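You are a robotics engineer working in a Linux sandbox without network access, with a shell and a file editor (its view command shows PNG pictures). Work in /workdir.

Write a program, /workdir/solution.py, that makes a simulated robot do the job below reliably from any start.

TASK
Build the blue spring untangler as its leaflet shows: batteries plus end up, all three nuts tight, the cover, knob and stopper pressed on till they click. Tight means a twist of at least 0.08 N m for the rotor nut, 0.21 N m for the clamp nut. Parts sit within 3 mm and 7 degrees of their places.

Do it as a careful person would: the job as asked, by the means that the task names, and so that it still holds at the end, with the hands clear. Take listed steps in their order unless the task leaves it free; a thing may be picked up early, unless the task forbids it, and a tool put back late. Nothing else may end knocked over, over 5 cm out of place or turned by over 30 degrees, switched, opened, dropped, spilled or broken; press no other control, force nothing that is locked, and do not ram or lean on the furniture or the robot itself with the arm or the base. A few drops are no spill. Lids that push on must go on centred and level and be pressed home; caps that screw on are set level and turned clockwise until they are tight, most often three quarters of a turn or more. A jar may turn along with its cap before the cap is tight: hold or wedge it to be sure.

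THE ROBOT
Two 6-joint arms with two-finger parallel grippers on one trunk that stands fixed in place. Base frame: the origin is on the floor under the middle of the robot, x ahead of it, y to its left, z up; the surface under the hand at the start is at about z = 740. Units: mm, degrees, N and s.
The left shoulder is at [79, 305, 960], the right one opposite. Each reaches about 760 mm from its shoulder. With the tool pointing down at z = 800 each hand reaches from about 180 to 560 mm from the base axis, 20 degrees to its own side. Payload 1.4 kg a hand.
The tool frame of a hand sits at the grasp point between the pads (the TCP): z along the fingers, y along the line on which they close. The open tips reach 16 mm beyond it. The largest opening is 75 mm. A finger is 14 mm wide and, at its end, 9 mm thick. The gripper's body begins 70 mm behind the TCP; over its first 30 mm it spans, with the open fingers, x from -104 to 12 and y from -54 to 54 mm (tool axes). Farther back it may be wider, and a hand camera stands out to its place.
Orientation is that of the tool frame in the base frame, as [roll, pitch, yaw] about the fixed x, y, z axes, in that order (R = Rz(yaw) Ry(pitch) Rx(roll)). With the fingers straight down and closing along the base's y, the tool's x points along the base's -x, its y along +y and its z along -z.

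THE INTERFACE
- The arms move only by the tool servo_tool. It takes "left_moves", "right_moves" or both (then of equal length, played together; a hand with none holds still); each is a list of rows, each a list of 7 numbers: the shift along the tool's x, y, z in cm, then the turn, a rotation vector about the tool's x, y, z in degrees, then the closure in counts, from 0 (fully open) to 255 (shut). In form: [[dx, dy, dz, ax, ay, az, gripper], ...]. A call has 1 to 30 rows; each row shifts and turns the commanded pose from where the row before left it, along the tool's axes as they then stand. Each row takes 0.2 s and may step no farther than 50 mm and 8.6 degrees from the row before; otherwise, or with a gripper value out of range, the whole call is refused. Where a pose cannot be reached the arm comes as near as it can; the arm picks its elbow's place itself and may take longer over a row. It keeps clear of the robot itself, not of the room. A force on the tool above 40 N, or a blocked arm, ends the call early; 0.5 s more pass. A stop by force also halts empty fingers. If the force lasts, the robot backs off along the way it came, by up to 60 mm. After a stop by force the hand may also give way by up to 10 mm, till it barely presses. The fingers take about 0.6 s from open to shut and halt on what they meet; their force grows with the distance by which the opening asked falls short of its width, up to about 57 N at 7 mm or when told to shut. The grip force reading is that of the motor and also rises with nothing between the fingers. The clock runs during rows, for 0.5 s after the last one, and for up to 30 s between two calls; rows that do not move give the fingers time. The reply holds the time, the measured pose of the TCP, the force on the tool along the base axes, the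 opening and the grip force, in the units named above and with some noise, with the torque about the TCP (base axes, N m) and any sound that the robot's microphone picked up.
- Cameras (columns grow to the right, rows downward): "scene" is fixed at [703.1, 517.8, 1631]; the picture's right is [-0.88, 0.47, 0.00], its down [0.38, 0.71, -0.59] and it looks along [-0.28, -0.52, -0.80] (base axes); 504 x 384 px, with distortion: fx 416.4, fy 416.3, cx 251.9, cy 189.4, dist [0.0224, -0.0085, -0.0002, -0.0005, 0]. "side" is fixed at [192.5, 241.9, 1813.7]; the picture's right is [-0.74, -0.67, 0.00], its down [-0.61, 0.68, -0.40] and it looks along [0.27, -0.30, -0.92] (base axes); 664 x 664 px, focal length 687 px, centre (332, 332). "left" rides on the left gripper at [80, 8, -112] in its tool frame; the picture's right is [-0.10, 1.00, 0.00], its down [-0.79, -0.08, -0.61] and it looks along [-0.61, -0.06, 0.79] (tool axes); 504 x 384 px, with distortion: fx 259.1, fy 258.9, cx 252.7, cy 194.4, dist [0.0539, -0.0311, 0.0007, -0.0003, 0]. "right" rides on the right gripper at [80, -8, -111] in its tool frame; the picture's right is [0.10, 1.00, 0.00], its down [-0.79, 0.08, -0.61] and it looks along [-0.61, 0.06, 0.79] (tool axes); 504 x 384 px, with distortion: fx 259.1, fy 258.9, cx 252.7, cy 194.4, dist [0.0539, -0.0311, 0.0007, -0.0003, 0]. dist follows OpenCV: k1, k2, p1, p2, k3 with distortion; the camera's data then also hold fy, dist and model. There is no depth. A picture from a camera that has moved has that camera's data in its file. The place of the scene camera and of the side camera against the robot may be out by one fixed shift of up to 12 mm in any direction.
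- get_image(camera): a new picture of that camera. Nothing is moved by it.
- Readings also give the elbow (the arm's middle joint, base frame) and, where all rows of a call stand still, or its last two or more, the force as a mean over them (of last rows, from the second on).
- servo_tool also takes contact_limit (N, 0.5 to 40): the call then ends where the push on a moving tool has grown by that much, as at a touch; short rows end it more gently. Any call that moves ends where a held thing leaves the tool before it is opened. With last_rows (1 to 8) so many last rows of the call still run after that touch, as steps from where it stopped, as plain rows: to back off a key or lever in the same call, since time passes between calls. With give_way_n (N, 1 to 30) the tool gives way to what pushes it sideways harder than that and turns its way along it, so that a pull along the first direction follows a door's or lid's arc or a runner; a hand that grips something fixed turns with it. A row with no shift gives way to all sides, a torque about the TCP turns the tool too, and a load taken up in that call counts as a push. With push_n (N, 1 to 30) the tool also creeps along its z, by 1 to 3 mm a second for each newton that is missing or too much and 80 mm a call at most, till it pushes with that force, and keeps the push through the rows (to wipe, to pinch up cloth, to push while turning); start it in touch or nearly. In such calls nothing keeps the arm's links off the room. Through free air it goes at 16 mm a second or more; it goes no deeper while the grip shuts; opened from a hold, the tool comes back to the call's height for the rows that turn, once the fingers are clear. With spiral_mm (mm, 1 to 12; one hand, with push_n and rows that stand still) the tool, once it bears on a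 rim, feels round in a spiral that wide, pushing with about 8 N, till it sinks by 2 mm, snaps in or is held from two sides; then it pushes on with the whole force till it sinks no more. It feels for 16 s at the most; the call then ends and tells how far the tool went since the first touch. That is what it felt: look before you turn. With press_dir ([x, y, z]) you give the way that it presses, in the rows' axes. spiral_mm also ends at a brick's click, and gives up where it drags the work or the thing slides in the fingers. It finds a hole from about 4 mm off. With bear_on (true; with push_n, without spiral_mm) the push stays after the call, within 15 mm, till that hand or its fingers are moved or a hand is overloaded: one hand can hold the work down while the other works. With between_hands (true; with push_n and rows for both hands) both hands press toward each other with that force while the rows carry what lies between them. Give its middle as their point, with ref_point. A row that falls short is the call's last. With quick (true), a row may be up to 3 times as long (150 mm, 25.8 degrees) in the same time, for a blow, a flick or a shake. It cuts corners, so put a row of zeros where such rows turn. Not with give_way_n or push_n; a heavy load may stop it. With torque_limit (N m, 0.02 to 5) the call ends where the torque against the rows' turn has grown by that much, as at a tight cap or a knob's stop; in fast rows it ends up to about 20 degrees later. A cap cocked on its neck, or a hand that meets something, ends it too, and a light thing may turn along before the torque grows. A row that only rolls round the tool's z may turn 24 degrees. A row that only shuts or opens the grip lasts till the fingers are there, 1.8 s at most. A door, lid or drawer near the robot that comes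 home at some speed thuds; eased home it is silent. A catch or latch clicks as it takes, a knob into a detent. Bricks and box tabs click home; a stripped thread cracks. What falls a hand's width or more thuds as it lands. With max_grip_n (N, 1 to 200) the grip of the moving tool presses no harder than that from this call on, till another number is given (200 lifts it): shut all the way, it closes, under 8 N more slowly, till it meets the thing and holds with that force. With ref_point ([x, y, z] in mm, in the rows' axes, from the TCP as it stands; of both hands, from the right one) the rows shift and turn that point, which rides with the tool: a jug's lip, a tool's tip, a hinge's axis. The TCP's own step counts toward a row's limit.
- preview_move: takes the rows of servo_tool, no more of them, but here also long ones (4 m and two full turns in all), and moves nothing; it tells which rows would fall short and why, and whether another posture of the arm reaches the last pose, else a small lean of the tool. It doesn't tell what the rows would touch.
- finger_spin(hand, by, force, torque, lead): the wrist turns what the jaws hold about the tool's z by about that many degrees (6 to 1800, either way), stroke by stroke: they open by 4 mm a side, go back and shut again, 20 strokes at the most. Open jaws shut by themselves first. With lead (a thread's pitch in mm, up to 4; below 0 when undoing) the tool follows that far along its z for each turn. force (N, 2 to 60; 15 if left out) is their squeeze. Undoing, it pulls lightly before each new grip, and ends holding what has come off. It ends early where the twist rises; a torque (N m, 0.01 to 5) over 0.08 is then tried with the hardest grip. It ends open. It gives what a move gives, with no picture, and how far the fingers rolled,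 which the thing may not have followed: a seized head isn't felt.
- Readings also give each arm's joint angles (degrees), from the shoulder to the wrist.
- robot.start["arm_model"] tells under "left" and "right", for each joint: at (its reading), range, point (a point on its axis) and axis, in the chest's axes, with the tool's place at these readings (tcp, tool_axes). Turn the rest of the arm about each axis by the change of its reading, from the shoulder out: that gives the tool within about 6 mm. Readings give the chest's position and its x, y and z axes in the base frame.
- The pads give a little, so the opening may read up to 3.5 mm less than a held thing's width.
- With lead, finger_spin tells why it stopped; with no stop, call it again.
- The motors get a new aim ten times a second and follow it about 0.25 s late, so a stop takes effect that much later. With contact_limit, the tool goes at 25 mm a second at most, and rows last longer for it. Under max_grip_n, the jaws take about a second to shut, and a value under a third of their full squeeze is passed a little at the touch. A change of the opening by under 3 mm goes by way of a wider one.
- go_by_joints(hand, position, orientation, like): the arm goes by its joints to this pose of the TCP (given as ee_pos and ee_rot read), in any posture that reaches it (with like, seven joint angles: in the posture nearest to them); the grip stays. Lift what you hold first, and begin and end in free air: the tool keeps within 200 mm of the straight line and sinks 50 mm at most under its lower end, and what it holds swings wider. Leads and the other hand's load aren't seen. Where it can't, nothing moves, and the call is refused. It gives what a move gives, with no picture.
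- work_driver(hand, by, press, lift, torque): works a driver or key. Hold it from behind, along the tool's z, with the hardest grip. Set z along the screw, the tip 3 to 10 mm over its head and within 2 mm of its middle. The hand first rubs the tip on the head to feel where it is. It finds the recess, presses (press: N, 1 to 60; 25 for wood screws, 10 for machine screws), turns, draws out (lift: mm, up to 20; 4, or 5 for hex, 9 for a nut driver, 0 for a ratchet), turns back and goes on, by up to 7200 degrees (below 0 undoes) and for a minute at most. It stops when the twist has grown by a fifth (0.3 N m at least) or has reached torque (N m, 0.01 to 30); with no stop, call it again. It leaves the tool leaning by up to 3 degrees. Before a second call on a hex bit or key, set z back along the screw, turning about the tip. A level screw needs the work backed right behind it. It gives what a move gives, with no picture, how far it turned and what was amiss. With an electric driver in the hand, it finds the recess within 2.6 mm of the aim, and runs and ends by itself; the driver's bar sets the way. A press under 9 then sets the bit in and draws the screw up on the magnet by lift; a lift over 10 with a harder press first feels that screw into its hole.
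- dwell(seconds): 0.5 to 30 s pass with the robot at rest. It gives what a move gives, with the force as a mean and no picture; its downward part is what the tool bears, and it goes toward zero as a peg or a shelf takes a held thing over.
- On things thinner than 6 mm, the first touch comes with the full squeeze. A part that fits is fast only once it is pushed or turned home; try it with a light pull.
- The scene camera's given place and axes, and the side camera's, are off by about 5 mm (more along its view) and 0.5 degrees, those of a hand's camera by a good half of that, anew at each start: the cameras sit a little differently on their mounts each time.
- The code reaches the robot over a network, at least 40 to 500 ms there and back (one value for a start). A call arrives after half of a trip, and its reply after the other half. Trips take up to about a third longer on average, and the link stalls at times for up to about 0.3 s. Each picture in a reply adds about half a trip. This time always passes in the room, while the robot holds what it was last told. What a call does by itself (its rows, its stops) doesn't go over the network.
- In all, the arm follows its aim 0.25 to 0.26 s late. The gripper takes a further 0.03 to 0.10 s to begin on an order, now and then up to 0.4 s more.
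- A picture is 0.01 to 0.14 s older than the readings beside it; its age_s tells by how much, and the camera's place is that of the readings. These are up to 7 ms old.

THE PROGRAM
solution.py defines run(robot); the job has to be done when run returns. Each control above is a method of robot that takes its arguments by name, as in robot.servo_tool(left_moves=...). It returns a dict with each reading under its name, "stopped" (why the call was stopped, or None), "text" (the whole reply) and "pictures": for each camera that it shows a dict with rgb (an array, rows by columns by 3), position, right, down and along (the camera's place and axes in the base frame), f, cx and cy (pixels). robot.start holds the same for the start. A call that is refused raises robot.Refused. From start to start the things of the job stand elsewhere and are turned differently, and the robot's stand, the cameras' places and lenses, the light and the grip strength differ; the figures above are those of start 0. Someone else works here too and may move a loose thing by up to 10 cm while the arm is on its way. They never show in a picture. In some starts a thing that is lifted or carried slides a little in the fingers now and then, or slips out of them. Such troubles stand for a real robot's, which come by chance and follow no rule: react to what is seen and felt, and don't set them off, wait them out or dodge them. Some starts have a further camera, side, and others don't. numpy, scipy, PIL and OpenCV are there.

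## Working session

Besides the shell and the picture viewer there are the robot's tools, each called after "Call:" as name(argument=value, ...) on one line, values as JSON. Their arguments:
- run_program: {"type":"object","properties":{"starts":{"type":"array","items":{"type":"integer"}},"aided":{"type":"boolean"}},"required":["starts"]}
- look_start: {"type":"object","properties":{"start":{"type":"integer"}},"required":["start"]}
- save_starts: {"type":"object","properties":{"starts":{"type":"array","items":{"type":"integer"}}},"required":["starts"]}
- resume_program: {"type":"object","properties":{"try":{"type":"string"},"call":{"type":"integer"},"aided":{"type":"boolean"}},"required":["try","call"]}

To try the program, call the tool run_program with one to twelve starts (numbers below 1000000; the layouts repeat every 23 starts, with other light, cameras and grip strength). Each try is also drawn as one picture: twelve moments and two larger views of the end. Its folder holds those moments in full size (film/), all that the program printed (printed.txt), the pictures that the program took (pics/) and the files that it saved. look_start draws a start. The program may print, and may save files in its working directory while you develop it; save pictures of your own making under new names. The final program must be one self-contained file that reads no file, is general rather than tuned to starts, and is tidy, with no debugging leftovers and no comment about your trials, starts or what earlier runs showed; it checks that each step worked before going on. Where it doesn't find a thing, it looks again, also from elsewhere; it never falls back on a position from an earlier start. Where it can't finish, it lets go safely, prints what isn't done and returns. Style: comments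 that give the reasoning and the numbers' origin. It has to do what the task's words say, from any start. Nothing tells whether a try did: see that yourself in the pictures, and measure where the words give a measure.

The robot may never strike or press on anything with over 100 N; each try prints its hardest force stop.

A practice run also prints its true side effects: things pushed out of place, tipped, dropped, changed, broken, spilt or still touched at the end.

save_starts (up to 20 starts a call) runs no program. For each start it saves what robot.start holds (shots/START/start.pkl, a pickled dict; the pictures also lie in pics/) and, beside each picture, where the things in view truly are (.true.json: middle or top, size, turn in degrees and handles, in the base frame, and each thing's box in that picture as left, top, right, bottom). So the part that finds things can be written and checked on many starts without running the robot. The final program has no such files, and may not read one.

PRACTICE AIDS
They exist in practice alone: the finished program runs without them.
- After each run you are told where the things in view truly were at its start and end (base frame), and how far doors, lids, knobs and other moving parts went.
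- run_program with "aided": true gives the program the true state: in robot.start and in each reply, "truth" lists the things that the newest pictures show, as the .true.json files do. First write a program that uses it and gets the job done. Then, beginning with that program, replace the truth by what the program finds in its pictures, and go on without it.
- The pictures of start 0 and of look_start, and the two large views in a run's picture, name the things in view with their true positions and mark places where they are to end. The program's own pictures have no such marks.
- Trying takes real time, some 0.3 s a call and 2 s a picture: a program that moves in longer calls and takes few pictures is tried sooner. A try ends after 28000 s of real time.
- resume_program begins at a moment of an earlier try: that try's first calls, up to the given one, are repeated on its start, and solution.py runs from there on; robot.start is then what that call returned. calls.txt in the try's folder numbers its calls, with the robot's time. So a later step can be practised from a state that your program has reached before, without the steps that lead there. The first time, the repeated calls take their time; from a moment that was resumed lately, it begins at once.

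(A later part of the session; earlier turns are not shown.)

```bash
cd /workdir && cat src/3_vision.py; cat dev/hooks.py dev/cfg.py dev/run1.py build.sh ed.py
```

```text
# ---------------------------------------------------------------- laying shapes on pictures

def camera_pose(picture):
    u, _, v = np.linalg.svd(np.c_[picture['right'], picture['down'], picture['along']])
    return pose(u @ v, picture['position'])


class View:
    """One picture with its lens. T is the camera's pose; hidden marks the pixels that are not to be used."""

    def __init__(self, picture):
        self.rgb, self.T = picture['rgb'], camera_pose(picture)
        self.f = np.array([picture['f'], picture.get('fy', picture['f'])])
        self.c = np.array([picture['cx'], picture['cy']])
        self.dist = np.array(picture.get('dist', np.zeros(5)), float)
        self.size = np.array(self.rgb.shape[1::-1])
        self.hidden = np.zeros(self.rgb.shape[:2], np.uint8)
        # the root evens out edges in light and in shade; differences of hue count double
        root = np.sqrt(cv2.GaussianBlur(self.rgb.astype(np.float32), (0, 0), 0.55) + 8) * 12
        grey = root.mean(2, keepdims=True)
        self.img = grey * 0.7 + (root - grey) * 1.6

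    def pixel(self, P):
        """Pixels of points given in the camera's frame."""
        depth = np.maximum(P[..., 2], 1.0)
        x, y = P[..., 0] / depth, P[..., 1] / depth
        k1, k2, p1, p2, k3 = self.dist
        r = np.minimum(x * x + y * y, 2.0)
        g = 1 + r * (k1 + r * (k2 + r * k3))
        return np.stack([x * g + 2 * p1 * x * y + p2 * (r + 2 * x * x),
                         y * g + p1 * (r + 2 * y * y) + 2 * p2 * x * y], -1) * self.f + self.c

    def rays(self, uv):
        """Directions in the camera's frame through pixels."""
        uv = np.atleast_2d(uv).astype(float)
        d = np.c_[(uv - self.c) / self.f, np.ones(len(uv))]
        for _ in range(3):
            d[:, :2] += (uv - self.pixel(d * 100)) / self.f
        return d

    def on_plane(self, uv, z):
        d = self.rays(uv) @ self.T[:3, :3].T
        return self.T[:3, 3] + d * ((z - self.T[2, 3]) / np.minimum(d[:, 2], -1e-3))[:, None]

    def free(self, uv):
        u, v = np.clip(uv + 0.5, 0, self.size - 1).astype(int).T
        return ((uv > 2) & (uv < self.size - 3)).all(1) & (self.hidden[v, u] == 0)

    def outline(self, mesh, grow=0, values=1):
        """Mask of a mesh given in the camera's frame, grown by so many pixels; each face may have its own value."""
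        mask, values, depth = np.zeros_like(self.hidden), np.ones(len(mesh.F), int) * values, mesh.V[mesh.F, 2]
        corners = np.clip(self.pixel(mesh.V) * 16, -1e5, 1e5).round().astype(np.int32)[mesh.F]
        faces = np.flatnonzero(((mesh.N * mesh.V[mesh.F[:, 0]]).sum(1) < 0) & (depth > 5).all(1))
        for k in faces[np.argsort(-depth[faces].mean(1))]:
            cv2.fillConvexPoly(mask, corners[k], int(values[k]), 8, 4)
        return cv2.dilate(mask, cv2.getStructuringElement(cv2.MORPH_ELLIPSE, (2 * grow + 1,) * 2)) if grow else mask


def sample(img, uv):
    uv = uv.astype(np.float32)
    return cv2.remap(img, uv[..., 0], uv[..., 1], cv2.INTER_LINEAR, borderMode=cv2.BORDER_REPLICATE)


class Scene:
    """The triangles of a mesh (camera frame) that face the camera, ready for rays."""

    def __init__(self, mesh):
        tri = mesh.V[mesh.F]
        self.faces = np.flatnonzero(((mesh.N * tri[:, 0]).sum(1) < 0) & (tri[..., 2] > 5).all(1))
        tri, self.N = tri[self.faces], mesh.N[self.faces]
        self.offset, flat = (self.N * tri[:, 0]).sum(1), tri[..., :2] / tri[..., 2:]
        self.low, self.high = flat.min(1), flat.max(1)
        self.sides = np.cross(tri, np.roll(tri, -1, 1)).transpose(1, 2, 0).astype(np.float32)

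    def cast(self, P):
        """For rays through the points P: the first face met (-1: none) and how far along that is (1: at P)."""
        face, far, flat = np.full(len(P), -1), np.full(len(P), np.inf), P[:, :2] / P[:, 2:]
        for rows in np.array_split(np.argsort(flat[:, 0]), 1 + len(P) // 150) if len(P) else ():
            near = np.flatnonzero(((self.high > flat[rows].min(0)) & (self.low < flat[rows].max(0))).all(1))
            i, k = np.nonzero((P[rows].astype(np.float32) @ self.sides[..., near] <= 0).all(0))
            i, k = rows[i], near[k]
            t = self.offset[k] / np.minimum((P[i] * self.N[k]).sum(1), -1e-9)
            order = np.argsort(-t)
            face[i[order]], far[i[order]] = self.faces[k[order]], t[order]
        return face, far


class Edges:
    """The points on a mesh's edges that the camera sees, with the brighter side where that is known.

    T is the mesh's pose in the camera's frame, others a Scene of what else is there, step the spacing in pixels.
    """

    def __init__(self, view, mesh, T, others=None, step=3.0):
        seen = mesh.at(T)
        front = (seen.N * seen.V[seen.F[:, 0]]).sum(1) < 0
        left, right = front[mesh.E[:, 2]], front[mesh.E[:, 3]]
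        A, B = seen.V[mesh.E[(left != right) | (left & right & mesh.crease), :2].T]
        length = np.minimum(norm(view.pixel(A) - view.pixel(B)), 600) * (np.minimum(A[:, 2], B[:, 2]) > 20)
        at = np.arange(step / 2, length.sum(), step)
        k = np.searchsorted(np.cumsum(length), at)
        C = B[k] + (A - B)[k] * ((np.cumsum(length)[k] - at) / length[k])[:, None]
        own, ok = Scene(seen), view.free(view.pixel(C))
        ok[ok] = (1 - own.cast(C[ok])[1]) * norm(C[ok]) < 0.6
        C = C[ok]
        self.P, self.along = move(inv(T), C), unit((B - A)[k[ok]] @ T[:3, :3])
        uv, n, _ = self.frame(view, T)

        def beside(pixels):
            return view.rays(np.vstack([uv + pixels * n, uv - pixels * n])) * np.tile(C[:, 2:], (2, 1))

        # light comes from above: a level face is about twice as bright as an upright one of the same stuff
        face = own.cast(beside(0.7))[0].reshape(2, -1)
        level = seen.N[face] @ view.T[2, :3]
        a, b = mesh.tone[face] * (0.5 + 0.5 * np.clip(level, -0.4, 1))
        inner = (face >= 0).all(0) & (mesh.stuff[face[0]] == mesh.stuff[face[1]])
        clear = np.abs(a - b) > 0.2 * np.maximum(a, b)
        self.sign = np.sign(a - b) * (inner & clear & (a * b > 0))
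        self.weight = np.select([~inner, a < 0, a * b == 0, clear, level.max(0) > 0.9], [1, 0, 0.6, 1, 0], 0.3)
        if others:
            # close beside something that stands in front, it is that thing's edge that would be found
            self.weight *= ((1 - others.cast(beside(1.8))[1].reshape(2, -1)) * C[:, 2] < 2.5).all(0)
        self.__dict__ = {name: column[self.weight > 0] for name, column in vars(self).items()}

    def frame(self, view, T):
        """Pixels, the edges' normals in the picture, and the shift along them per mm of the mesh's axes."""
        C = move(T, self.P)
        uv = view.pixel(C)
        G = np.stack([view.pixel(C + 0.1 * axis) - uv for axis in T[:3, :3].T], 2) * 10
        n = unit(np.einsum('nij,nj->ni', G, self.along))[:, ::-1] * [-1, 1]
        return uv, n, np.einsum('ni,nij->nj', n, G)

    def peaks(self, view, uv, n, reach):
        """Along each normal: the offsets (px) of the sharpest changes of colour, and their strengths."""
        s = np.arange(-reach - 1, reach + 1.01, 0.5)
        line = uv[:, None] + s[None, :, None] * n[:, None]
        profile = sum(sample(view.img, line + k * (n[:, None, ::-1] * [1, -1])) for k in (-1.2, 0, 1.2)) / 3
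        step = profile[:, 2:] - profile[:, :-2]
        g = norm(step) * (step.sum(2) * self.sign[:, None] >= 0)
        a, b, c = g[:, :-2], g[:, 1:-1], g[:, 2:]
        peak = (b > a) & (b >= c)
        return s[2:-2] + 0.25 * (a - c) / np.minimum(a - 2 * b + c, -1e-6) * peak, b * peak


class Fit:
    """The pose T of a mesh in the camera's frame that lays its edges on the picture's.

    expected and doubt (a covariance) say where it should be; the search begins at start, sigmas pixels wide.
    H is the information that the picture gave, count the number of edge points, share the part of them that
    found an edge, and proof that share with weak edges counting less.
    """

    def __init__(self, view, mesh, expected, doubt, others=None, start=None, sigmas=(3, 2, 1.2, 0.7), step=3.0):
        self.T, self.H = expected if start is None else start, np.zeros((6, 6))
        self.share = self.proof = self.count = 0
        prior = np.linalg.inv(doubt)
        for turn, sigma in enumerate(sigmas):
            if turn % 2 == 0:
                edges = Edges(view, mesh, self.T, others, step)
            if len(edges.P) < 8:
                return
            uv, n, G = edges.frame(view, self.T)
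            where, power = edges.peaks(view, uv, n, math.ceil(2.5 * sigma))
            like = power ** 2 / (power ** 2 + 25) * np.sqrt(power / 10)
            J, gap, x = np.c_[G, np.cross(edges.P, G)], untwist(inv(expected) @ self.T), np.zeros(6)
            for k in range(5):
                miss = where - (J @ x)[:, None]
                w = like * np.exp(-0.5 * (miss / (sigma * (1 - 0.08 * k))) ** 2)
                mass = w.sum(1)
                # neighbouring points err together, hence one pixel for each and not the 0.3 that they scatter
                weight = mass / (mass + 0.3) * edges.weight * step / 3 / max(sigma, 1.0)
                H = J.T @ (J * weight[:, None])
                x += np.linalg.solve(H + prior, J.T @ (weight * (w * miss).sum(1) / (mass + 1e-9)) - prior @ (gap + x))
            self.T = self.T @ twist(x)
        found = (power * (np.abs(miss) < 0.9)).max(1)
        self.H, self.count = H, len(found)
        self.share = np.average(found > 2.5, weights=edges.weight)
        self.proof = np.average(found ** 2 / (found ** 2 + 16), weights=edges.weight)


def best_shift(view, mesh, T, reach, others=None):
    """The pose T as seen with the camera turned (by up to reach px) so that most edges lie on edges of their direction."""
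    edges = Edges(view, mesh, T, others, 4.0)
    if len(edges.P) < 8:
        return T
    if not hasattr(view, 'steep'):
        soft = cv2.GaussianBlur(view.img, (0, 0), 0.8)
        gx, gy = cv2.Sobel(soft, -1, 1, 0, scale=0.125), cv2.Sobel(soft, -1, 0, 1, scale=0.125)
        g = [norm(gx * math.cos(a) + gy * math.sin(a)) for a in np.arange(8) * math.pi / 8]
        g = [np.maximum(g[k] - g[k - 4], 0) for k in range(8)]
        view.steep = np.array([cv2.GaussianBlur(x / (x + 4) * (view.hidden == 0), (0, 0), 1.0) for x in g], np.float32)
    uv, n, _ = edges.frame(view, T)
    padded, side = np.pad(view.steep, ((0, 0), (reach, reach), (reach, reach))), 2 * reach + 1
    score = np.zeros((side, side), np.float32)
    for k, (u, v) in zip(np.round(np.arctan2(n[:, 1], n[:, 0]) / (math.pi / 8)).astype(int) % 8, uv.round().astype(int)):
        score += padded[k, v:v + side, u:u + side]
    v, u = np.unravel_index(np.argmax(score), score.shape)
    a, b = unit(view.rays([uv.mean(0), uv.mean(0) + (u - reach, v - reach)]))
    return twist(np.r_[0, 0, 0, np.cross(a, b)]) @ T


# ================================================================ development only
import pickle, time, os, traceback, sys
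np.set_printoptions(precision=1, suppress=True, linewidth=200)
LOG = open('log.txt', 'a', buffering=1)
STATE = dict(calls=0, pics=0, job=None, t=0, depth=0, truth={})
def log(*a): print(f"{STATE['calls']:4d} {STATE['t']:5.0f}s" + ' ' * STATE['depth'], *a, file=LOG)
_init = Setback.__init__
def setback_init(self, *a): _init(self, *a); log('SETBACK', *a)
Setback.__init__ = setback_init
def six(x): return np.r_[x[:3], np.degrees(x[3:])]
def where(T): return f"{T[:3, 3]} lean {lean(T):.1f} yaw {bearing(T[:, 0]):.1f}"
class Spy:
    def __init__(s, robot): s.r, s.start, s.Refused = robot, robot.start, robot.Refused
    def __getattr__(s, name):
        def call(**k):
            try: r = getattr(s.r, name)(**k)
            except s.r.Refused as e:
                log('REFUSED', name, e); raise
            STATE['calls'] += 1; STATE['t'] = r.get('time_s', STATE['t']); STATE['pics'] += name == 'get_image'
            if name == 'get_image': STATE['seen'] = r.get('truth')
            keys = set(k for k in r)
            extra = [l for l in r['text'].split('\n') if l.split(':')[0] not in keys and l.strip() and name != 'get_image']
            if extra or r.get('stopped'): log('  text:', r.get('stopped'), extra)
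            if STATE['t'] > STATE.get('limit', 1e9): raise TimeoutError('time limit')
            for k2 in r:
                if k2 not in s.start and 'mean' not in k2 and 'stops so far' not in k2 and k2 not in ('truth', 'taken') and 'allow' not in k2: log('  key:', k2, r[k2])
            return r
        return call
def overlay(view, mesh, T, others, name, k=3):
    uv = view.pixel(move(T, mesh.V)); lo = np.clip(uv.min(0) - 25, 0, view.size - 30).astype(int); hi = np.clip(uv.max(0) + 25, lo + 30, view.size).astype(int)
    k = int(np.clip(520 // (hi - lo).max(), 1, 5))
    im = cv2.resize((255 * (view.rgb[lo[1]:hi[1], lo[0]:hi[0]] / 255.) ** .7).astype('uint8'), None, fx=k, fy=k, interpolation=cv2.INTER_CUBIC)[..., ::-1].copy()
    e = Edges(view, mesh, T, others, 2.5)
    for (u, v), o in zip(view.pixel(move(T, e.P)) - lo, e.sign == 0): cv2.circle(im, (int(((u + .5) * k - .5) * 16), int(((v + .5) * k - .5) * 16)), 11, (0, 255, 0) if o else (0, 0, 255), -1, cv2.LINE_AA, 4)
    os.makedirs('fits', exist_ok=True); cv2.imwrite(f'fits/{name}.jpg', im[::-1, ::-1], [cv2.IMWRITE_JPEG_QUALITY, 92])
_observe = Workshop.observe
def observe(self, view, mesh, anchor, others, *a, **k):
    before = (view.arm.camera(view.q).inv() @ anchor()); sd = six(np.sqrt(np.diag(self.belief.doubt(before)))); scene = Scene(union(others).at(inv(view.arm.camera(view.q).T)))
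    fit = _observe(self, view, mesh, anchor, others, *a, **k)
    name = 'base' if len(mesh.V) > 600 else 'fingers' if mesh.tone[0] < 0 else 'part'
    if fit.count:
        log(f"  {view.arm.hand[0]} {name} {'ok ' if fit.good else 'BAD'} sh {fit.share:.2f} pr {fit.proof:.2f} n {fit.count} d {norm(fit.T[:3, 3]):.0f} dx {six(untwist(inv(before.T) @ fit.T))} sd {sd}" + (f" -> {where(self.placed())}" + told(self, self.focus) if name == 'part' else ''))
        if name == 'part' or not fit.good or STATE['pics'] < 10: overlay(view, mesh, fit.T, scene, f"{STATE['calls']:04d}_{name}")
    if name != 'fingers':
        with open('views.pkl', 'ab') as f: pickle.dump((STATE['calls'], STATE['pics'], view.arm.hand, name, fit.good, inv(self.belief.base()) @ view.T, self.focus and (self.focus.kind.name, self.focus.T, bool(self.holder)), view.arm.width, view.q), f)
    return fit
Workshop.observe = observe
def traced(cls, name, after=None):
    f = getattr(cls, name)
    def g(self, *a, **k):
        d = [x.kind.name if hasattr(x, 'kind') else x.hand if isinstance(x, Arm) else round(float(x), 1) if np.isscalar(x) and not isinstance(x, str) else '' for x in a]
        if not after: log(name, *d)
        STATE['depth'] += 1
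        try: r = f(self, *a, **k)
        finally: STATE['depth'] -= 1
        if after: log(name, *d, after(self, r, *a))
        return r
    setattr(cls, name, g)
def carry_text(c):
    if c is None: return 'NONE'
    T = c.start @ c.G; U = c.end @ c.G; f = lambda T: f"{bearing(-T[:3, 0]):.0f}/{math.degrees(math.asin(-T[2, 0])):.0f}"
    return f"{c.arm.hand} cost {c.cost:.0f} {f(T)}>{f(U)} open {c.opening:.0f}/{c.release:.0f} tcp {c.G[:3, 3]}"
for n in ('inspect', 'take', 'insert', 'align', 'press', 'let_go', 'watch', 'calibrate', 'screw', 'survey', 'recover', 'set_down', 'check', 'search', 'do', 'confirm', 'shift_aside', 'put_away', 'make_room'):
    if hasattr(Job, n): traced(Job, n)
traced(Job, 'plan', lambda s, r, *a: f"{r[0].kind.name} {carry_text(r[1])} final {r[2]} cpu {time.process_time():.0f}")
for n in ('bear',): traced(Job, n, lambda s, r, *a: f"{where(s.placed())} w {s.holder.width} F {s.holder.reply[s.holder.hand + '_wrist_force']}")
traced(Job, 'travel', lambda s, r, arm, q, *a: f"{q} miss {arm.miss(q):.1f}")
traced(Job, 'park', lambda *a: '')
_grip = Arm.grip
def grip(s, opening, squeeze=200, then=()):
    _grip(s, opening, squeeze, then)
    if not len(then): log(f"grip {opening:.0f} w {s.width} force {s.reply[s.hand + '_grasp_force']}")
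Arm.grip = grip
_settle = Arm.settle
def settle(self, q, *a, **k):
    c = STATE['calls']; _settle(self, q, *a, **k); log(f"  settle calls {STATE['calls'] - c} miss {self.miss(q):.1f} sag {np.round(self.sag * 10)}")
Arm.settle = settle
KN = {'battery cell': CELL, 'beater peg': PEG, 'spacer ring': SPACER, 'beater rotor': ROTOR, 'untangler drum': DRUM, 'outlet chute': SLIDE, 'spring cup': BIN, 'drum plate': PLATE, 'feed hopper': HOPPER, 'battery cover': COVER, 'speed knob': DIAL, 'rotor nut': ROTOR_NUT, 'clamp nut': CLAMP_NUT}
KINDS_BY_NAME = {k.name: k for k in (*KN.values(), STOPPER)}
def true_pose(t):
    k = KN[t['name']]; R = Rz(t['yaw'] + (0 if k is CLAMP_NUT else 90))
    if t['tilt'] > 10: return shift(*t['centre'][:2], 740) @ R @ k.rests[1]
    return shift(*t['centre'][:2], t['foot_top_z'][0]) @ R
def true_base(B): return shift(535.4 if B[0, 3] < 560 else 585.4, round((B[1, 3] - 54.5) / 50) * 50 + 54.5, 740)
def told(job, part):
    seen = [t for t in STATE.get('seen') or [] if KN.get(t['name']) is part.kind]
    if not seen: return ''
    TB = inv(true_base(job.belief.base())); t = min(seen, key=lambda t: norm(move(TB, t['centre']) - part.middle()))
    return f" | err {part.middle() - move(TB, t['centre'])} true tilt {t['tilt']} yaw {wrap(t['yaw'] + 90):.0f}"
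_prepare = Finder.prepare
def prepare(self, v):
    with open('survey.pkl', 'ab') as f: pickle.dump((STATE['pics'], v.arm.hand, inv(self.belief.base()) @ v.T, v.arm.tool().T, v.T, self.belief.base()), f)
    return _prepare(self, v)
Finder.prepare = prepare
_prove = Finder.prove
def prove(self, *a):
    score, part = _prove(self, *a)
    if score > .42: log(f'  prove {part.kind.name} {score:.2f} {where(part.T)}' + told(self, part))
    return score, part
Finder.prove = prove
_enough = Wrench.enough
def enough(self, twists):
    ok = _enough(self, twists)
    if STATE.get('hard'): ok = len(twists) == 16 and ok
    if ok or len(twists) == 16: log('  twists', ok, *twists, 'grip', self.arm.reply[self.arm.hand + '_grasp_force'])
    return ok
Wrench.enough = enough
traced(Wrench, 'measure', lambda s, r: f"height {s.height:.2f} base {bearing(s.shop.room[:, 0]):.1f}")
traced(Wrench, 'run_down'); traced(Wrench, 'tighten')
traced(Job, 'swing', lambda s, r, st: f"{r[0].hand} {r[3][0]}>{r[3][-1]} open {r[2]} tilt {-math.degrees(math.asin(r[1][2, 0])):.0f} cpu {time.process_time():.0f}")
def felt(self, arm, seat):
    r, h = arm.reply, arm.hand; lag = backward(arm.side, arm.aim) - arm.q; x = untwist(arm.aim @ inv(forward(arm.side, arm.q)))
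    log(f"  felt w {arm.width} grip {r[h + '_grasp_force']} F {r[h + '_wrist_force']} tq {r[h + '_ft_torque']} lag {np.round(lag * 100).astype(int)} turn {math.degrees(x[5]):.2f} at {bearing(arm.tool().T[:, 1]) - 90:.1f} z {self.height(seat):.1f}")
Job.felt = felt
class Saver(pickle.Pickler):
    def persistent_id(s, o):
        if isinstance(o, Spy): return 'robot'
        if isinstance(o, Kind): return o.name
        if isinstance(o, type) and o.__name__ in globals() and globals()[o.__name__] is o and o.__module__ == Job.__module__: return 'class ' + o.__name__
def save(job, tag):
    with open(f"state_{STATE['calls']:04d}_{tag}.pkl", 'wb') as f: Saver(f).dump((job, STATE['calls']))
def load(path, robot):
    class Loader(pickle.Unpickler):
        def persistent_load(s, p): return robot if p == 'robot' else globals()[p[6:]] if p.startswith('class ') else KINDS_BY_NAME[p]
    job, STATE['calls'] = Loader(open(path, 'rb')).load(); return job

LIMIT, FAILS, HARD = 1350, 4, (98, 99)
def WHICH(start): return (3, 4, 5, 6, 7, 8, 10) if start in (92, 98, 104, 109) else (10, 12, 13, 14, 15, 16) if start in (94, 99, 106, 102) else (4, 5, 7, 8, 9, 10, 11, 12, 15, 16)

def run(robot):
    robot = Spy(robot); job = Job(robot); STATE['limit'] = LIMIT; fails = []
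    start = int(os.getcwd().split('start')[-1].split('_')[0]); STATE['hard'] = start in HARD
    do, recover = job.do, job.recover
    def do2(step):
        k = job.steps.index(step)
        if k not in WHICH(start): return
        del job.do, job.recover; save(job, step.kind.name.replace(' ', '_')); job.do, job.recover = do2, recover2
        log('STEP', k, step.kind.name, f'cpu {time.process_time():.0f}'); do(step)
        if k == 14 and STATE['hard']: step.tight = False; job.screw(step)
    def recover2():
        fails.append(1)
        if len(fails) > FAILS: raise Hopeless('too many')
        recover()
    job.do, job.recover = do2, recover2
    try: job.build(); job.clear_hands(); print('ALL DONE')
    except Exception as e:
        log(traceback.format_exc()[-900:]); print(repr(e))
    del job.do, job.recover; save(job, 'end')
    import resource
    print('cpu', round(time.process_time()), STATE['calls'], STATE['pics'], 'MB', resource.getrusage(0).ru_maxrss // 1024)
#!/bin/sh
# ./build.sh [dev files...]
cd /workdir; cat src/*.py "$@" > solution.py; python3 -c "import ast;ast.parse(open('solution.py').read())"
def sub(path, old, new, count=1):
    import glob
    path=glob.glob(f'/workdir/src/{path}*')[0] if len(path)<3 else path
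    s=open(path).read(); assert old in s, (path, old[:70]); open(path,'w').write(s.replace(old,new,count))
def between(path, a, b, new):
    import glob
    path=glob.glob(f'/workdir/src/{path}*')[0] if len(path)<3 else path
    s=open(path).read(); i=s.index(a); j=s.index(b,i) if b else len(s); open(path,'w').write(s[:i]+new+s[j:])
```

```bash
cd /workdir && cat lg.sh; ls runs | tail -15; for r in runs/017_*; do echo $r $(tail -1 $r/printed.txt); done; grep -n "screw\|run_down\|measure\|tighten\|swing\|SETBACK\|twists\|text" runs/017_start99/log.txt | cut -c1-220 | head -80
```

```text
#!/bin/sh
# lg.sh run from to [extra grep -v]
awk -v a=$2 -v b=$3 '$1+0>=a && $1+0<=b || $1+0==0' runs/$1/log.txt | grep -v "base ok\|fingers ok\|stops so far\|~~~\|^    \|${4:-zzzz}" | sed -e 's/sd \[[^]]*\]//' -e 's/  */ /g' | cut -c1-190
016_start77
016_start78
016_start88
016_start89
017_start100
017_start102
017_start104
017_start105
017_start106
017_start109
017_start113
017_start92
017_start94
017_start98
017_start99
runs/017_start100 cpu 298 316 111 MB 291
runs/017_start102 cpu 176 376 94 MB 325
runs/017_start104 cpu 179 462 117 MB 326
runs/017_start105 cpu 228 187 81 MB 698
runs/017_start106 cpu 166 424 105 MB 273
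runs/017_start109 cpu 171 414 107 MB 309
runs/017_start113 cpu 369 439 165 MB 778
runs/017_start92 cpu 194 417 110 MB 325
runs/017_start94 cpu 153 471 100 MB 318
runs/017_start98 cpu 130 131 49 MB 308
runs/017_start99 cpu 176 419 107 MB 291
290: 178   482s  screw clamp nut
291: 178   482s   swing clamp nut left 380.0>290.0 open 38.0 tilt 30 cpu 136
298: 183   498s   measure height 7.98 base 0.2
301: 184   498s   measure height 8.00 base 0.2
302: 184   498s   run_down 1.0
306: 197   552s    measure height 6.65 base 0.3
309: 206   596s    measure height 5.42 base 0.2
313: 217   645s    measure height 4.19 base 0.1
317: 229   696s    measure height 2.92 base 0.1
321: 242   749s    measure height 1.69 base 0.1
324: 249   781s     SETBACK the clamp nut is not to be made out on its thread
328: 254   790s  screw clamp nut
329: 254   790s   swing clamp nut left 350.0>280.0 open 38.0 tilt 35 cpu 144
336: 259   806s   measure height 0.72 base -0.1
339: 260   806s   measure height 0.69 base -0.3
340: 260   806s   run_down 1.0
392: 289   876s  screw clamp nut
393: 289   876s   swing clamp nut left 370.0>280.0 open 38.0 tilt 43 cpu 164
400: 294   893s   measure height 7.88 base 0.1
403: 295   893s   measure height 8.13 base 0.2
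404: 295   893s   run_down -0.6
407: 304   937s    measure height 6.89 base 0.3
411: 317   991s    measure height 5.69 base 0.3
415: 327  1038s    measure height 4.35 base 0.3
419: 338  1087s    measure height 2.98 base 0.4
422: 347  1130s    measure height 1.91 base 0.5
426: 360  1184s    measure height 0.51 base 0.5
430: 372  1236s    measure height 0.31 base 0.5
431: 372  1236s   tighten
433: 389  1263s      twists True 0.03 0.17 0.16 0.21 0.26 0.27 0.41 0.25 0.29 0.39 0.36 0.42 0.43 0.5 0.56 0.49 grip 52.9
437: 393  1271s    measure height 0.30 base 0.6
439: 394  1275s  screw clamp nut
440: 394  1275s   swing clamp nut left 350.0>280.0 open 38.0 tilt 35 cpu 174
447: 401  1291s   measure height 1.21 base -0.2
451: 403  1294s   measure height 1.00 base -0.1
452: 403  1294s   run_down -0.6
456: 417  1349s    measure height 0.76 base -0.1
457: 417  1349s   tighten
461:  File "solution.py", line 2177, in screw
462:    wrench.tighten()
467:  File "solution.py", line 1950, in tighten
```

```bash
cd /workdir && sed -n 290,330p runs/017_start99/log.txt | cut -c1-250; sed -n 180,200p runs/017_start99/calls.txt | cut -c1-200; for s in 92 104 109 94 102 106; do echo == $s; grep -n "swing\|SETBACK\|twists\|text:" runs/017_start$s/log.txt | cut -c1-220; done
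```

```text
 178   482s  screw clamp nut
 178   482s   swing clamp nut left 380.0>290.0 open 38.0 tilt 30 cpu 136
 179   487s   park right 
 180   492s      settle calls 1 miss 3.0 sag [-2.  1. -4.  3.  1.  2.]
 180   492s   travel left   [-26.6  44.9  52.9  61.3  21.2  41.5] miss 3.0
 181   492s      l base ok  sh 0.81 pr 0.73 n 630 d 282 dx [-0.2  0.3  0.4 -0.2 -0.1  0.1] sd [1.7 1.8 0.9 0.3 0.3 0.8]
 181   492s      l part ok  sh 0.88 pr 0.82 n 132 d 178 dx [ 0.6 -0.   0.2  0.1  0.2 -0. ] sd [0.6 0.6 1.5 0.5 0.5 0.2] -> [  0.2  45.  132.4] lean 0.1 yaw 0.0 | err [ 0.6 -0.5 -0.2] true tilt 0 yaw -28
 183   498s      settle calls 2 miss 0.4 sag [-2.  1. -7.  3.  2.  3.]
 183   498s   measure height 7.98 base 0.2
 184   498s      l base ok  sh 0.75 pr 0.66 n 988 d 246 dx [ 1.1  0.5  0.6  0.1 -0.3  0. ] sd [1.3 1.5 0.7 0.2 0.2 0.8]
 184   498s      l part ok  sh 0.81 pr 0.76 n 144 d 153 dx [ 0.5  0.1  0.  -0.   0.5 -0. ] sd [0.6 0.5 1.5 0.5 0.5 0.2] -> [  0.2  45.  132.4] lean 0.4 yaw -0.0 | err [ 0.6 -0.5 -0.2] true tilt 0 yaw -28
 184   498s   measure height 8.00 base 0.2
 184   498s   run_down 1.0
 193   543s       l base ok  sh 0.74 pr 0.66 n 975 d 243 dx [-0.2 -0.1  0.4  0.  -0.2  0. ] sd [1.9 1.6 0.9 0.3 0.3 0.8]
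 193   543s       l part ok  sh 0.80 pr 0.75 n 145 d 151 dx [ 0.6  0.2 -0.1 -0.   0.4 -0. ] sd [0.6 0.6 1.5 0.5 0.5 0.2] -> [  0.2  45.1 131.1] lean 0.3 yaw 0.0 | err [ 0.6 -0.4 -0.6] true tilt 0 yaw -24
 197   552s       settle calls 4 miss 1.4 sag [-3. -1. -3.  2.  3.  2.]
 197   552s    measure height 6.65 base 0.3
 206   596s       l base ok  sh 0.75 pr 0.67 n 1010 d 244 dx [ 0.1 -0.2  0.5  0.1 -0.2  0.1] sd [1.9 1.6 0.9 0.3 0.3 0.8]
 206   596s       l part ok  sh 0.78 pr 0.73 n 144 d 153 dx [ 0.6  0.2 -0.  -0.   0.5 -0. ] sd [0.6 0.6 1.5 0.5 0.5 0.2] -> [  0.2  45.1 129.8] lean 0.3 yaw -0.0 | err [ 0.7 -0.4  0.2] true tilt 0 yaw -23
 206   596s    measure height 5.42 base 0.2
 215   640s       l base ok  sh 0.74 pr 0.66 n 1007 d 243 dx [ 0.2  0.4 -0.1  0.1 -0.2  0. ] sd [1.9 1.6 0.9 0.3 0.3 0.8]
 215   640s       l part ok  sh 0.80 pr 0.74 n 144 d 153 dx [ 0.6  0.2 -0.  -0.   0.5 -0. ] sd [0.6 0.5 1.5 0.5 0.5 0.2] -> [  0.2  45.1 128.6] lean 0.3 yaw -0.0 | err [ 0.6 -0.4 -0. ] true tilt 0 yaw -23
 217   645s       settle calls 2 miss 1.2 sag [ -3.   2. -11.   6.   3.   3.]
 217   645s    measure height 4.19 base 0.1
 226   688s       l base ok  sh 0.77 pr 0.67 n 989 d 243 dx [ 0.3  0.9  0.3  0.  -0.2  0.1] sd [2.  1.7 0.9 0.3 0.3 0.8]
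 226   688s       l part ok  sh 0.75 pr 0.70 n 143 d 155 dx [ 0.5  0.2 -0.  -0.   0.4 -0. ] sd [0.6 0.6 1.5 0.5 0.5 0.2] -> [  0.2  45.1 127.3] lean 0.3 yaw -0.0 | err [ 0.6 -0.4 -0.3] true tilt 0 yaw -23
 229   696s       settle calls 3 miss 1.4 sag [-3.  1. -8.  2.  2.  1.]
 229   696s    measure height 2.92 base 0.1
 238   739s       l base ok  sh 0.74 pr 0.64 n 1024 d 239 dx [-1.4 -0.6  0.5  0.1  0.  -0. ] sd [1.9 1.6 0.9 0.3 0.3 0.8]
 238   739s       l part ok  sh 0.68 pr 0.64 n 146 d 151 dx [ 0.6  0.1  0.  -0.   0.4 -0. ] sd [0.6 0.5 1.5 0.5 0.5 0.2] -> [  0.2  45.  126.1] lean 0.2 yaw -0.0 | err [ 0.6 -0.5 -0.5] true tilt 0 yaw -23
 242   749s       settle calls 4 miss 1.5 sag [-3. -1. -5.  1.  3. -0.]
 242   749s    measure height 1.69 base 0.1
 249   781s       l base ok  sh 0.73 pr 0.64 n 1024 d 241 dx [ 0.4  0.7 -0.1  0.1 -0.2  0.1] sd [1.9 1.5 0.9 0.3 0.3 0.8]
 249   781s       l part BAD sh 0.54 pr 0.52 n 146 d 153 dx [ 0.3 -0.  -0.1  0.   0.3 -0. ] sd [0.6 0.5 1.5 0.5 0.5 0.2] -> [  0.   45.  125.1] lean 0.0 yaw -0.0 | err [ 0.4 -0.5 -0.5] true tilt 0 yaw 67
 249   781s     SETBACK the clamp nut is not to be made out on its thread
 249   781s  recover
 251   788s   park left 
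 253   790s   park right 
 254   790s  screw clamp nut
 254   790s   swing clamp nut left 350.0>280.0 open 38.0 tilt 35 cpu 144
 255   794s   park right 
180 491.5 s servo_tool
181 491.6 s get_image
182 495.4 s servo_tool
183 497.9 s servo_tool
184 498.0 s get_image
185 502.9 s servo_tool
186 509.5 s servo_tool
187 514.1 s servo_tool
188 520.3 s servo_tool
189 525.1 s servo_tool
190 531.8 s servo_tool
191 536.4 s servo_tool
192 542.6 s servo_tool
193 542.6 s get_image
194 545.3 s servo_tool
195 547.7 s servo_tool
196 550.1 s servo_tool
197 552.5 s servo_tool
198 557.1 s servo_tool
199 563.3 s servo_tool
200 567.9 s servo_tool
== 92
149:  81   276s    SETBACK the spacer is not where it was
397: 252   750s   swing rotor nut right 385.0>335.0 open 27.8 tilt 64 cpu 175
429: 377  1231s    SETBACK the fingers did not close right on the rotor nut
431: 378  1232s     text: stopped (right hand): the held thing left the tool; the commanded pose is now the measured one []
436: 382  1242s   swing rotor nut right 385.0>335.0 open 27.8 tilt 64 cpu 188
455: 412  1336s      twists True 0.05 0.12 0.2 0.09 0.11 0.16 0.16 0.3 grip 56.7
== 104
134:  91   265s      text: stopped in row 12 (left hand): the arm was blocked; the commanded pose is now the measured one []
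137:  91   265s    SETBACK the left arm was stopped: stopped in row 12 (left hand): the arm was blocked; the commanded pose is now the measured one
415: 290   768s   swing rotor nut left 385.0>335.0 open 27.8 tilt 64 cpu 154
436: 353   996s    SETBACK the fingers did not close right on the rotor nut
441: 358  1005s   swing rotor nut left 385.0>335.0 open 27.8 tilt 64 cpu 166
471: 454  1326s      twists True 0.02 0.14 0.09 0.14 0.1 0.13 0.31 0.28 grip 51.8
== 109
313: 191   590s   swing rotor nut right 385.0>335.0 open 27.8 tilt 64 cpu 134
351: 338  1136s      twists False 0.03 0.09 0.13 0.24 0.18 0.1 0.09 0.18 0.21 0.11 0.26 0.09 0.17 0.01 0.03 0.06 grip 57.0
356: 347  1154s      twists True 0.01 0.13 0.23 0.17 0.21 grip 57.3
== 94
45:  21    66s   SETBACK there is no place to look from
46:  21    66s   SETBACK there is no place to look from
260: 158   429s   swing clamp nut right 445.0>325.0 open 38.0 tilt 35 cpu 119
355: 281   820s   swing clamp nut right 440.0>320.0 open 38.0 tilt 20 cpu 143
393: 382  1164s      twists False 0.04 0.01 -0.03 0.1 -0.01 0.0 0.01 0.02 0.03 -0.02 0.01 -0.03 -0.03 -0.01 0.04 -0.04 grip 50.4
399: 406  1206s      twists False 0.01 -0.03 0.02 0.06 0.02 0.02 0.0 0.0 0.01 0.06 0.03 0.04 0.08 0.04 0.0 0.09 grip 50.2
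405: 430  1248s      twists False -0.01 0.06 0.06 0.08 0.09 0.15 0.16 0.1 0.13 0.13 0.15 0.27 0.24 0.31 0.23 0.31 grip 50.3
411: 444  1274s      twists True 0.05 0.17 0.32 0.34 0.37 0.34 grip 49.7
418: 452  1291s   swing clamp nut right 445.0>325.0 open 38.0 tilt 30 cpu 152
431: 471  1353s      text: stopped in row 18 (right hand): the held thing left the tool; the commanded pose is now the measured one []
== 102
57:  27   105s   SETBACK there is no place to look from
58:  27   105s   SETBACK there is no place to look from
248: 147   477s   swing clamp nut right 435.0>345.0 open 38.0 tilt 35 cpu 138
341: 249   882s   swing clamp nut right 440.0>320.0 open 38.0 tilt 30 cpu 163
383: 348  1259s      twists True 0.11 0.18 0.16 0.21 0.24 0.29 0.26 0.29 0.28 0.16 0.2 0.37 0.42 grip 55.2
390: 353  1273s   swing clamp nut right 435.0>345.0 open 38.0 tilt 35 cpu 170
402: 367  1329s      text: stopped in row 16 (right hand): the held thing left the tool; the commanded pose is now the measured one []
404: 367  1329s    SETBACK the right arm was stopped: stopped in row 16 (right hand): the held thing left the tool; the commanded pose is now the measured one
409: 372  1339s   swing clamp nut right 435.0>345.0 open 38.0 tilt 35 cpu 175
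== 106
256: 160   455s   swing clamp nut left 420.0>300.0 open 38.0 tilt 20 cpu 125
285: 227   716s     SETBACK the left arm stays 6 mm from where it is sent
290: 232   724s   swing clamp nut left 415.0>295.0 open 38.0 tilt 20 cpu 133
348: 269   813s   swing clamp nut left 405.0>285.0 open 38.0 tilt 25 cpu 145
381: 346  1120s     SETBACK the clamp nut is not to be made out on its thread
386: 351  1129s   swing clamp nut left 370.0>280.0 open 38.0 tilt 25 cpu 154
396: 359  1149s    SETBACK the clamp nut is not to be made out on its thread
401: 364  1158s   swing clamp nut left 345.0>275.0 open 38.0 tilt 30 cpu 157
411: 369  1171s    SETBACK the clamp nut is not to be made out on its thread
416: 374  1179s   swing clamp nut left 395.0>275.0 open 38.0 tilt 52 cpu 161
434: 402  1251s      twists True 0.0 0.13 0.11 0.12 0.25 0.24 0.17 0.34 0.36 0.33 0.33 0.38 grip 59.5
440: 406  1260s   swing clamp nut left 415.0>295.0 open 38.0 tilt 20 cpu 163
453: 424  1320s      text: stopped in row 19 (left hand): the held thing left the tool; the commanded pose is now the measured one []
455: 424  1320s    SETBACK the left arm was stopped: stopped in row 19 (left hand): the held thing left the tool; the commanded pose is now the measured one
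```

```bash
cd /workdir && grep "settle\|STEP\|screw\|measure" runs/017_start92/log.txt | cut -c1-120 | awk '{printf "%s\n",$0}' | sed 's/  */ /g' | tail -75; grep go_by runs/017_start92/calls.txt; sed -n 1,6p runs/017_start92/calls.txt; sed -n 376,381p runs/017_start92/calls.txt
```

```text
 80 276s settle calls 1 miss 2.3 sag [ 1. -1. -1. -1. -1. 0.]
 93 318s settle calls 1 miss 2.0 sag [-1. -2. 1. -1. 0. 1.]
 95 321s settle calls 1 miss 2.1 sag [-1. 1. -4. 1. 0. 2.]
 99 330s settle calls 3 miss 1.4 sag [-1. -2. -0. 1. 0. 1.]
 102 336s settle calls 1 miss 1.3 sag [-1. -2. 1. 1. 0. 0.]
 105 348s settle calls 2 miss 2.3 sag [-1. -3. 1. 0. -1. 1.]
 107 352s settle calls 1 miss 0.5 sag [-1. -1. -1. 2. -1. 1.]
 111 361s settle calls 1 miss 2.4 sag [-1. -0. -1. 0. -0. 0.]
 117 390s settle calls 1 miss 0.7 sag [ 0. -1. 0. 0. 0. -0.]
 119 395s settle calls 1 miss 0.4 sag [-0. -1. -0. 2. 2. 1.]
 121 399s settle calls 1 miss 0.3 sag [-1. -1. -0. 1. 1. 1.]
 123 402s settle calls 1 miss 1.2 sag [-1. -1. -1. 0. 1. 1.]
 125 408s settle calls 1 miss 1.6 sag [ 0. -2. -1. 0. 0. -0.]
 128 419s settle calls 2 miss 1.8 sag [ 0. -4. -3. 2. 1. 1.]
 132 429s settle calls 1 miss 1.4 sag [-1. -2. -3. 2. 1. 1.]
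 137 440s settle calls 3 miss 1.4 sag [ 0. -3. -5. 4. 1. 1.]
 140 444s settle calls 1 miss 1.4 sag [ 1. -3. -3. 3. 1. 0.]
 144 450s settle calls 2 miss 0.9 sag [ 0. -2. -5. 5. 1. 1.]
 151 466s settle calls 1 miss 0.8 sag [ 0. 0. -0. 1. -0. 0.]
 153 466s STEP 5 rotor cpu 116
 160 509s settle calls 2 miss 1.7 sag [ 1. 0. -2. -1. -1. -0.]
 162 513s settle calls 1 miss 1.0 sag [-0. 0. -2. -0. 0. 1.]
 165 519s settle calls 2 miss 0.9 sag [ 1. 1. -5. 2. -0. 1.]
 167 522s settle calls 1 miss 0.4 sag [ 1. 1. -6. 3. -1. -0.]
 169 528s settle calls 1 miss 1.5 sag [ 1. -1. -4. 0. -1. 0.]
 172 544s settle calls 2 miss 1.3 sag [ 0. -2. -3. 1. 0. 1.]
 174 549s settle calls 1 miss 0.5 sag [ 0. -3. -4. 3. 0. 1.]
 178 558s settle calls 1 miss 2.2 sag [ 0. -3. -2. 3. -1. -1.]
 183 579s settle calls 1 miss 1.1 sag [ 1. -1. -1. 2. -1. -0.]
 185 585s settle calls 1 miss 1.5 sag [ 1. -3. -1. 2. -0. 0.]
 187 589s settle calls 1 miss 0.4 sag [ 1. -3. -2. 4. 1. 0.]
 190 595s settle calls 1 miss 2.7 sag [ 2. -5. -4. 5. -1. -1.]
 193 607s settle calls 2 miss 0.4 sag [ 1. -5. -3. 3. -1. -1.]
 197 619s settle calls 1 miss 2.1 sag [ 2. -3. -7. 4. -1. -0.]
 200 623s settle calls 1 miss 1.5 sag [ 2. -1. -7. 4. -1. -0.]
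 204 632s settle calls 2 miss 1.2 sag [ 2. -3. -1. 0. -1. 0.]
 208 639s settle calls 2 miss 1.3 sag [ 1. -4. -4. 2. -1. 1.]
 212 646s settle calls 2 miss 1.4 sag [ 1. -4. -7. 4. -1. -0.]
 219 661s settle calls 1 miss 1.3 sag [-0. -1. -3. 3. 0. -0.]
 221 661s STEP 6 rotor nut cpu 161
 227 689s settle calls 1 miss 2.3 sag [ 0. -4. 2. 0. -1. 0.]
 229 695s settle calls 1 miss 1.7 sag [ 1. -3. -1. 3. -0. 1.]
 233 705s settle calls 3 miss 1.0 sag [ 1. -5. -2. 3. -0. 2.]
 236 711s settle calls 1 miss 1.6 sag [ 1. -8. 1. 0. 1. 2.]
 239 723s settle calls 2 miss 2.0 sag [ 2. -5. -2. 3. -1. 1.]
 243 735s settle calls 1 miss 1.2 sag [ 2. -6. -1. 3. -2. 1.]
 250 750s settle calls 1 miss 3.2 sag [ 2. -2. -2. 3. -1. -0.]
 252 750s screw rotor nut
 254 763s settle calls 1 miss 3.2 sag [ 1. -5. -2. 4. -1. 1.]
 257 771s settle calls 2 miss 0.7 sag [ 2. -7. -1. 6. -2. 2.]
 257 771s measure height 6.40 base 0.5
 258 771s measure height 6.09 base 0.3
 278 849s settle calls 1 miss 0.7 sag [ 2. -7. -1. 6. -2. 3.]
 278 849s measure height 4.95 base 0.4
 299 931s settle calls 2 miss 1.2 sag [ 4. -10. -1. 8. -3. 3.]
 299 931s measure height 3.92 base 0.4
 320 1012s settle calls 2 miss 1.5 sag [ 5. -11. 3. 4. -4. 3.]
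 320 1012s measure height 2.70 base 0.5
 343 1098s settle calls 4 miss 1.7 sag [ 6. -12. 6. 6. -3. 3.]
 343 1098s measure height 1.66 base 0.4
 366 1185s settle calls 4 miss 2.0 sag [ 9. -12. 9. 4. -7. 3.]
 366 1185s measure height 0.49 base 0.4
 378 1232s text: stopped (right hand): the held thing left the tool; the commanded pose is now the measured one []
 378 1232s key: stopped (right hand) the held thing left the tool; the commanded pose is now the measured one
 382 1242s screw rotor nut
 384 1256s settle calls 1 miss 0.9 sag [ 0. -0. -1. 0. -0. 0.]
 387 1264s settle calls 2 miss 0.6 sag [ 0. -2. -3. 3. -0. -0.]
 387 1264s measure height 0.30 base 1.0
 391 1273s settle calls 3 miss 1.5 sag [ 1. -3. -1. 0. -0. -0.]
 391 1273s measure height 0.08 base 0.5
 403 1320s settle calls 1 miss 0.7 sag [ 1. -3. -2. 3. -1. -1.]
 403 1320s measure height 0.16 base 0.4
 415 1341s measure height 0.09 base 0.4
 416 1347s settle calls 1 miss 0.6 sag [ 1. -3. -3. 4. -1. -0.]
 416 1347s STEP 7 peg cpu 192
1 3.0 s go_by_joints
11 36.1 s go_by_joints
82 277.8 s go_by_joints
84 283.0 s go_by_joints
378 1232.0 s go_by_joints
380 1234.5 s go_by_joints
1 3.0 s go_by_joints
2 7.7 s servo_tool
3 8.0 s get_image
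4 14.6 s servo_tool
5 15.0 s get_image
6 18.0 s servo_tool
376 1226.7 s servo_tool
377 1231.0 s servo_tool
378 1232.0 s go_by_joints
379 1233.5 s servo_tool
380 1234.5 s go_by_joints
381 1242.0 s servo_tool
```

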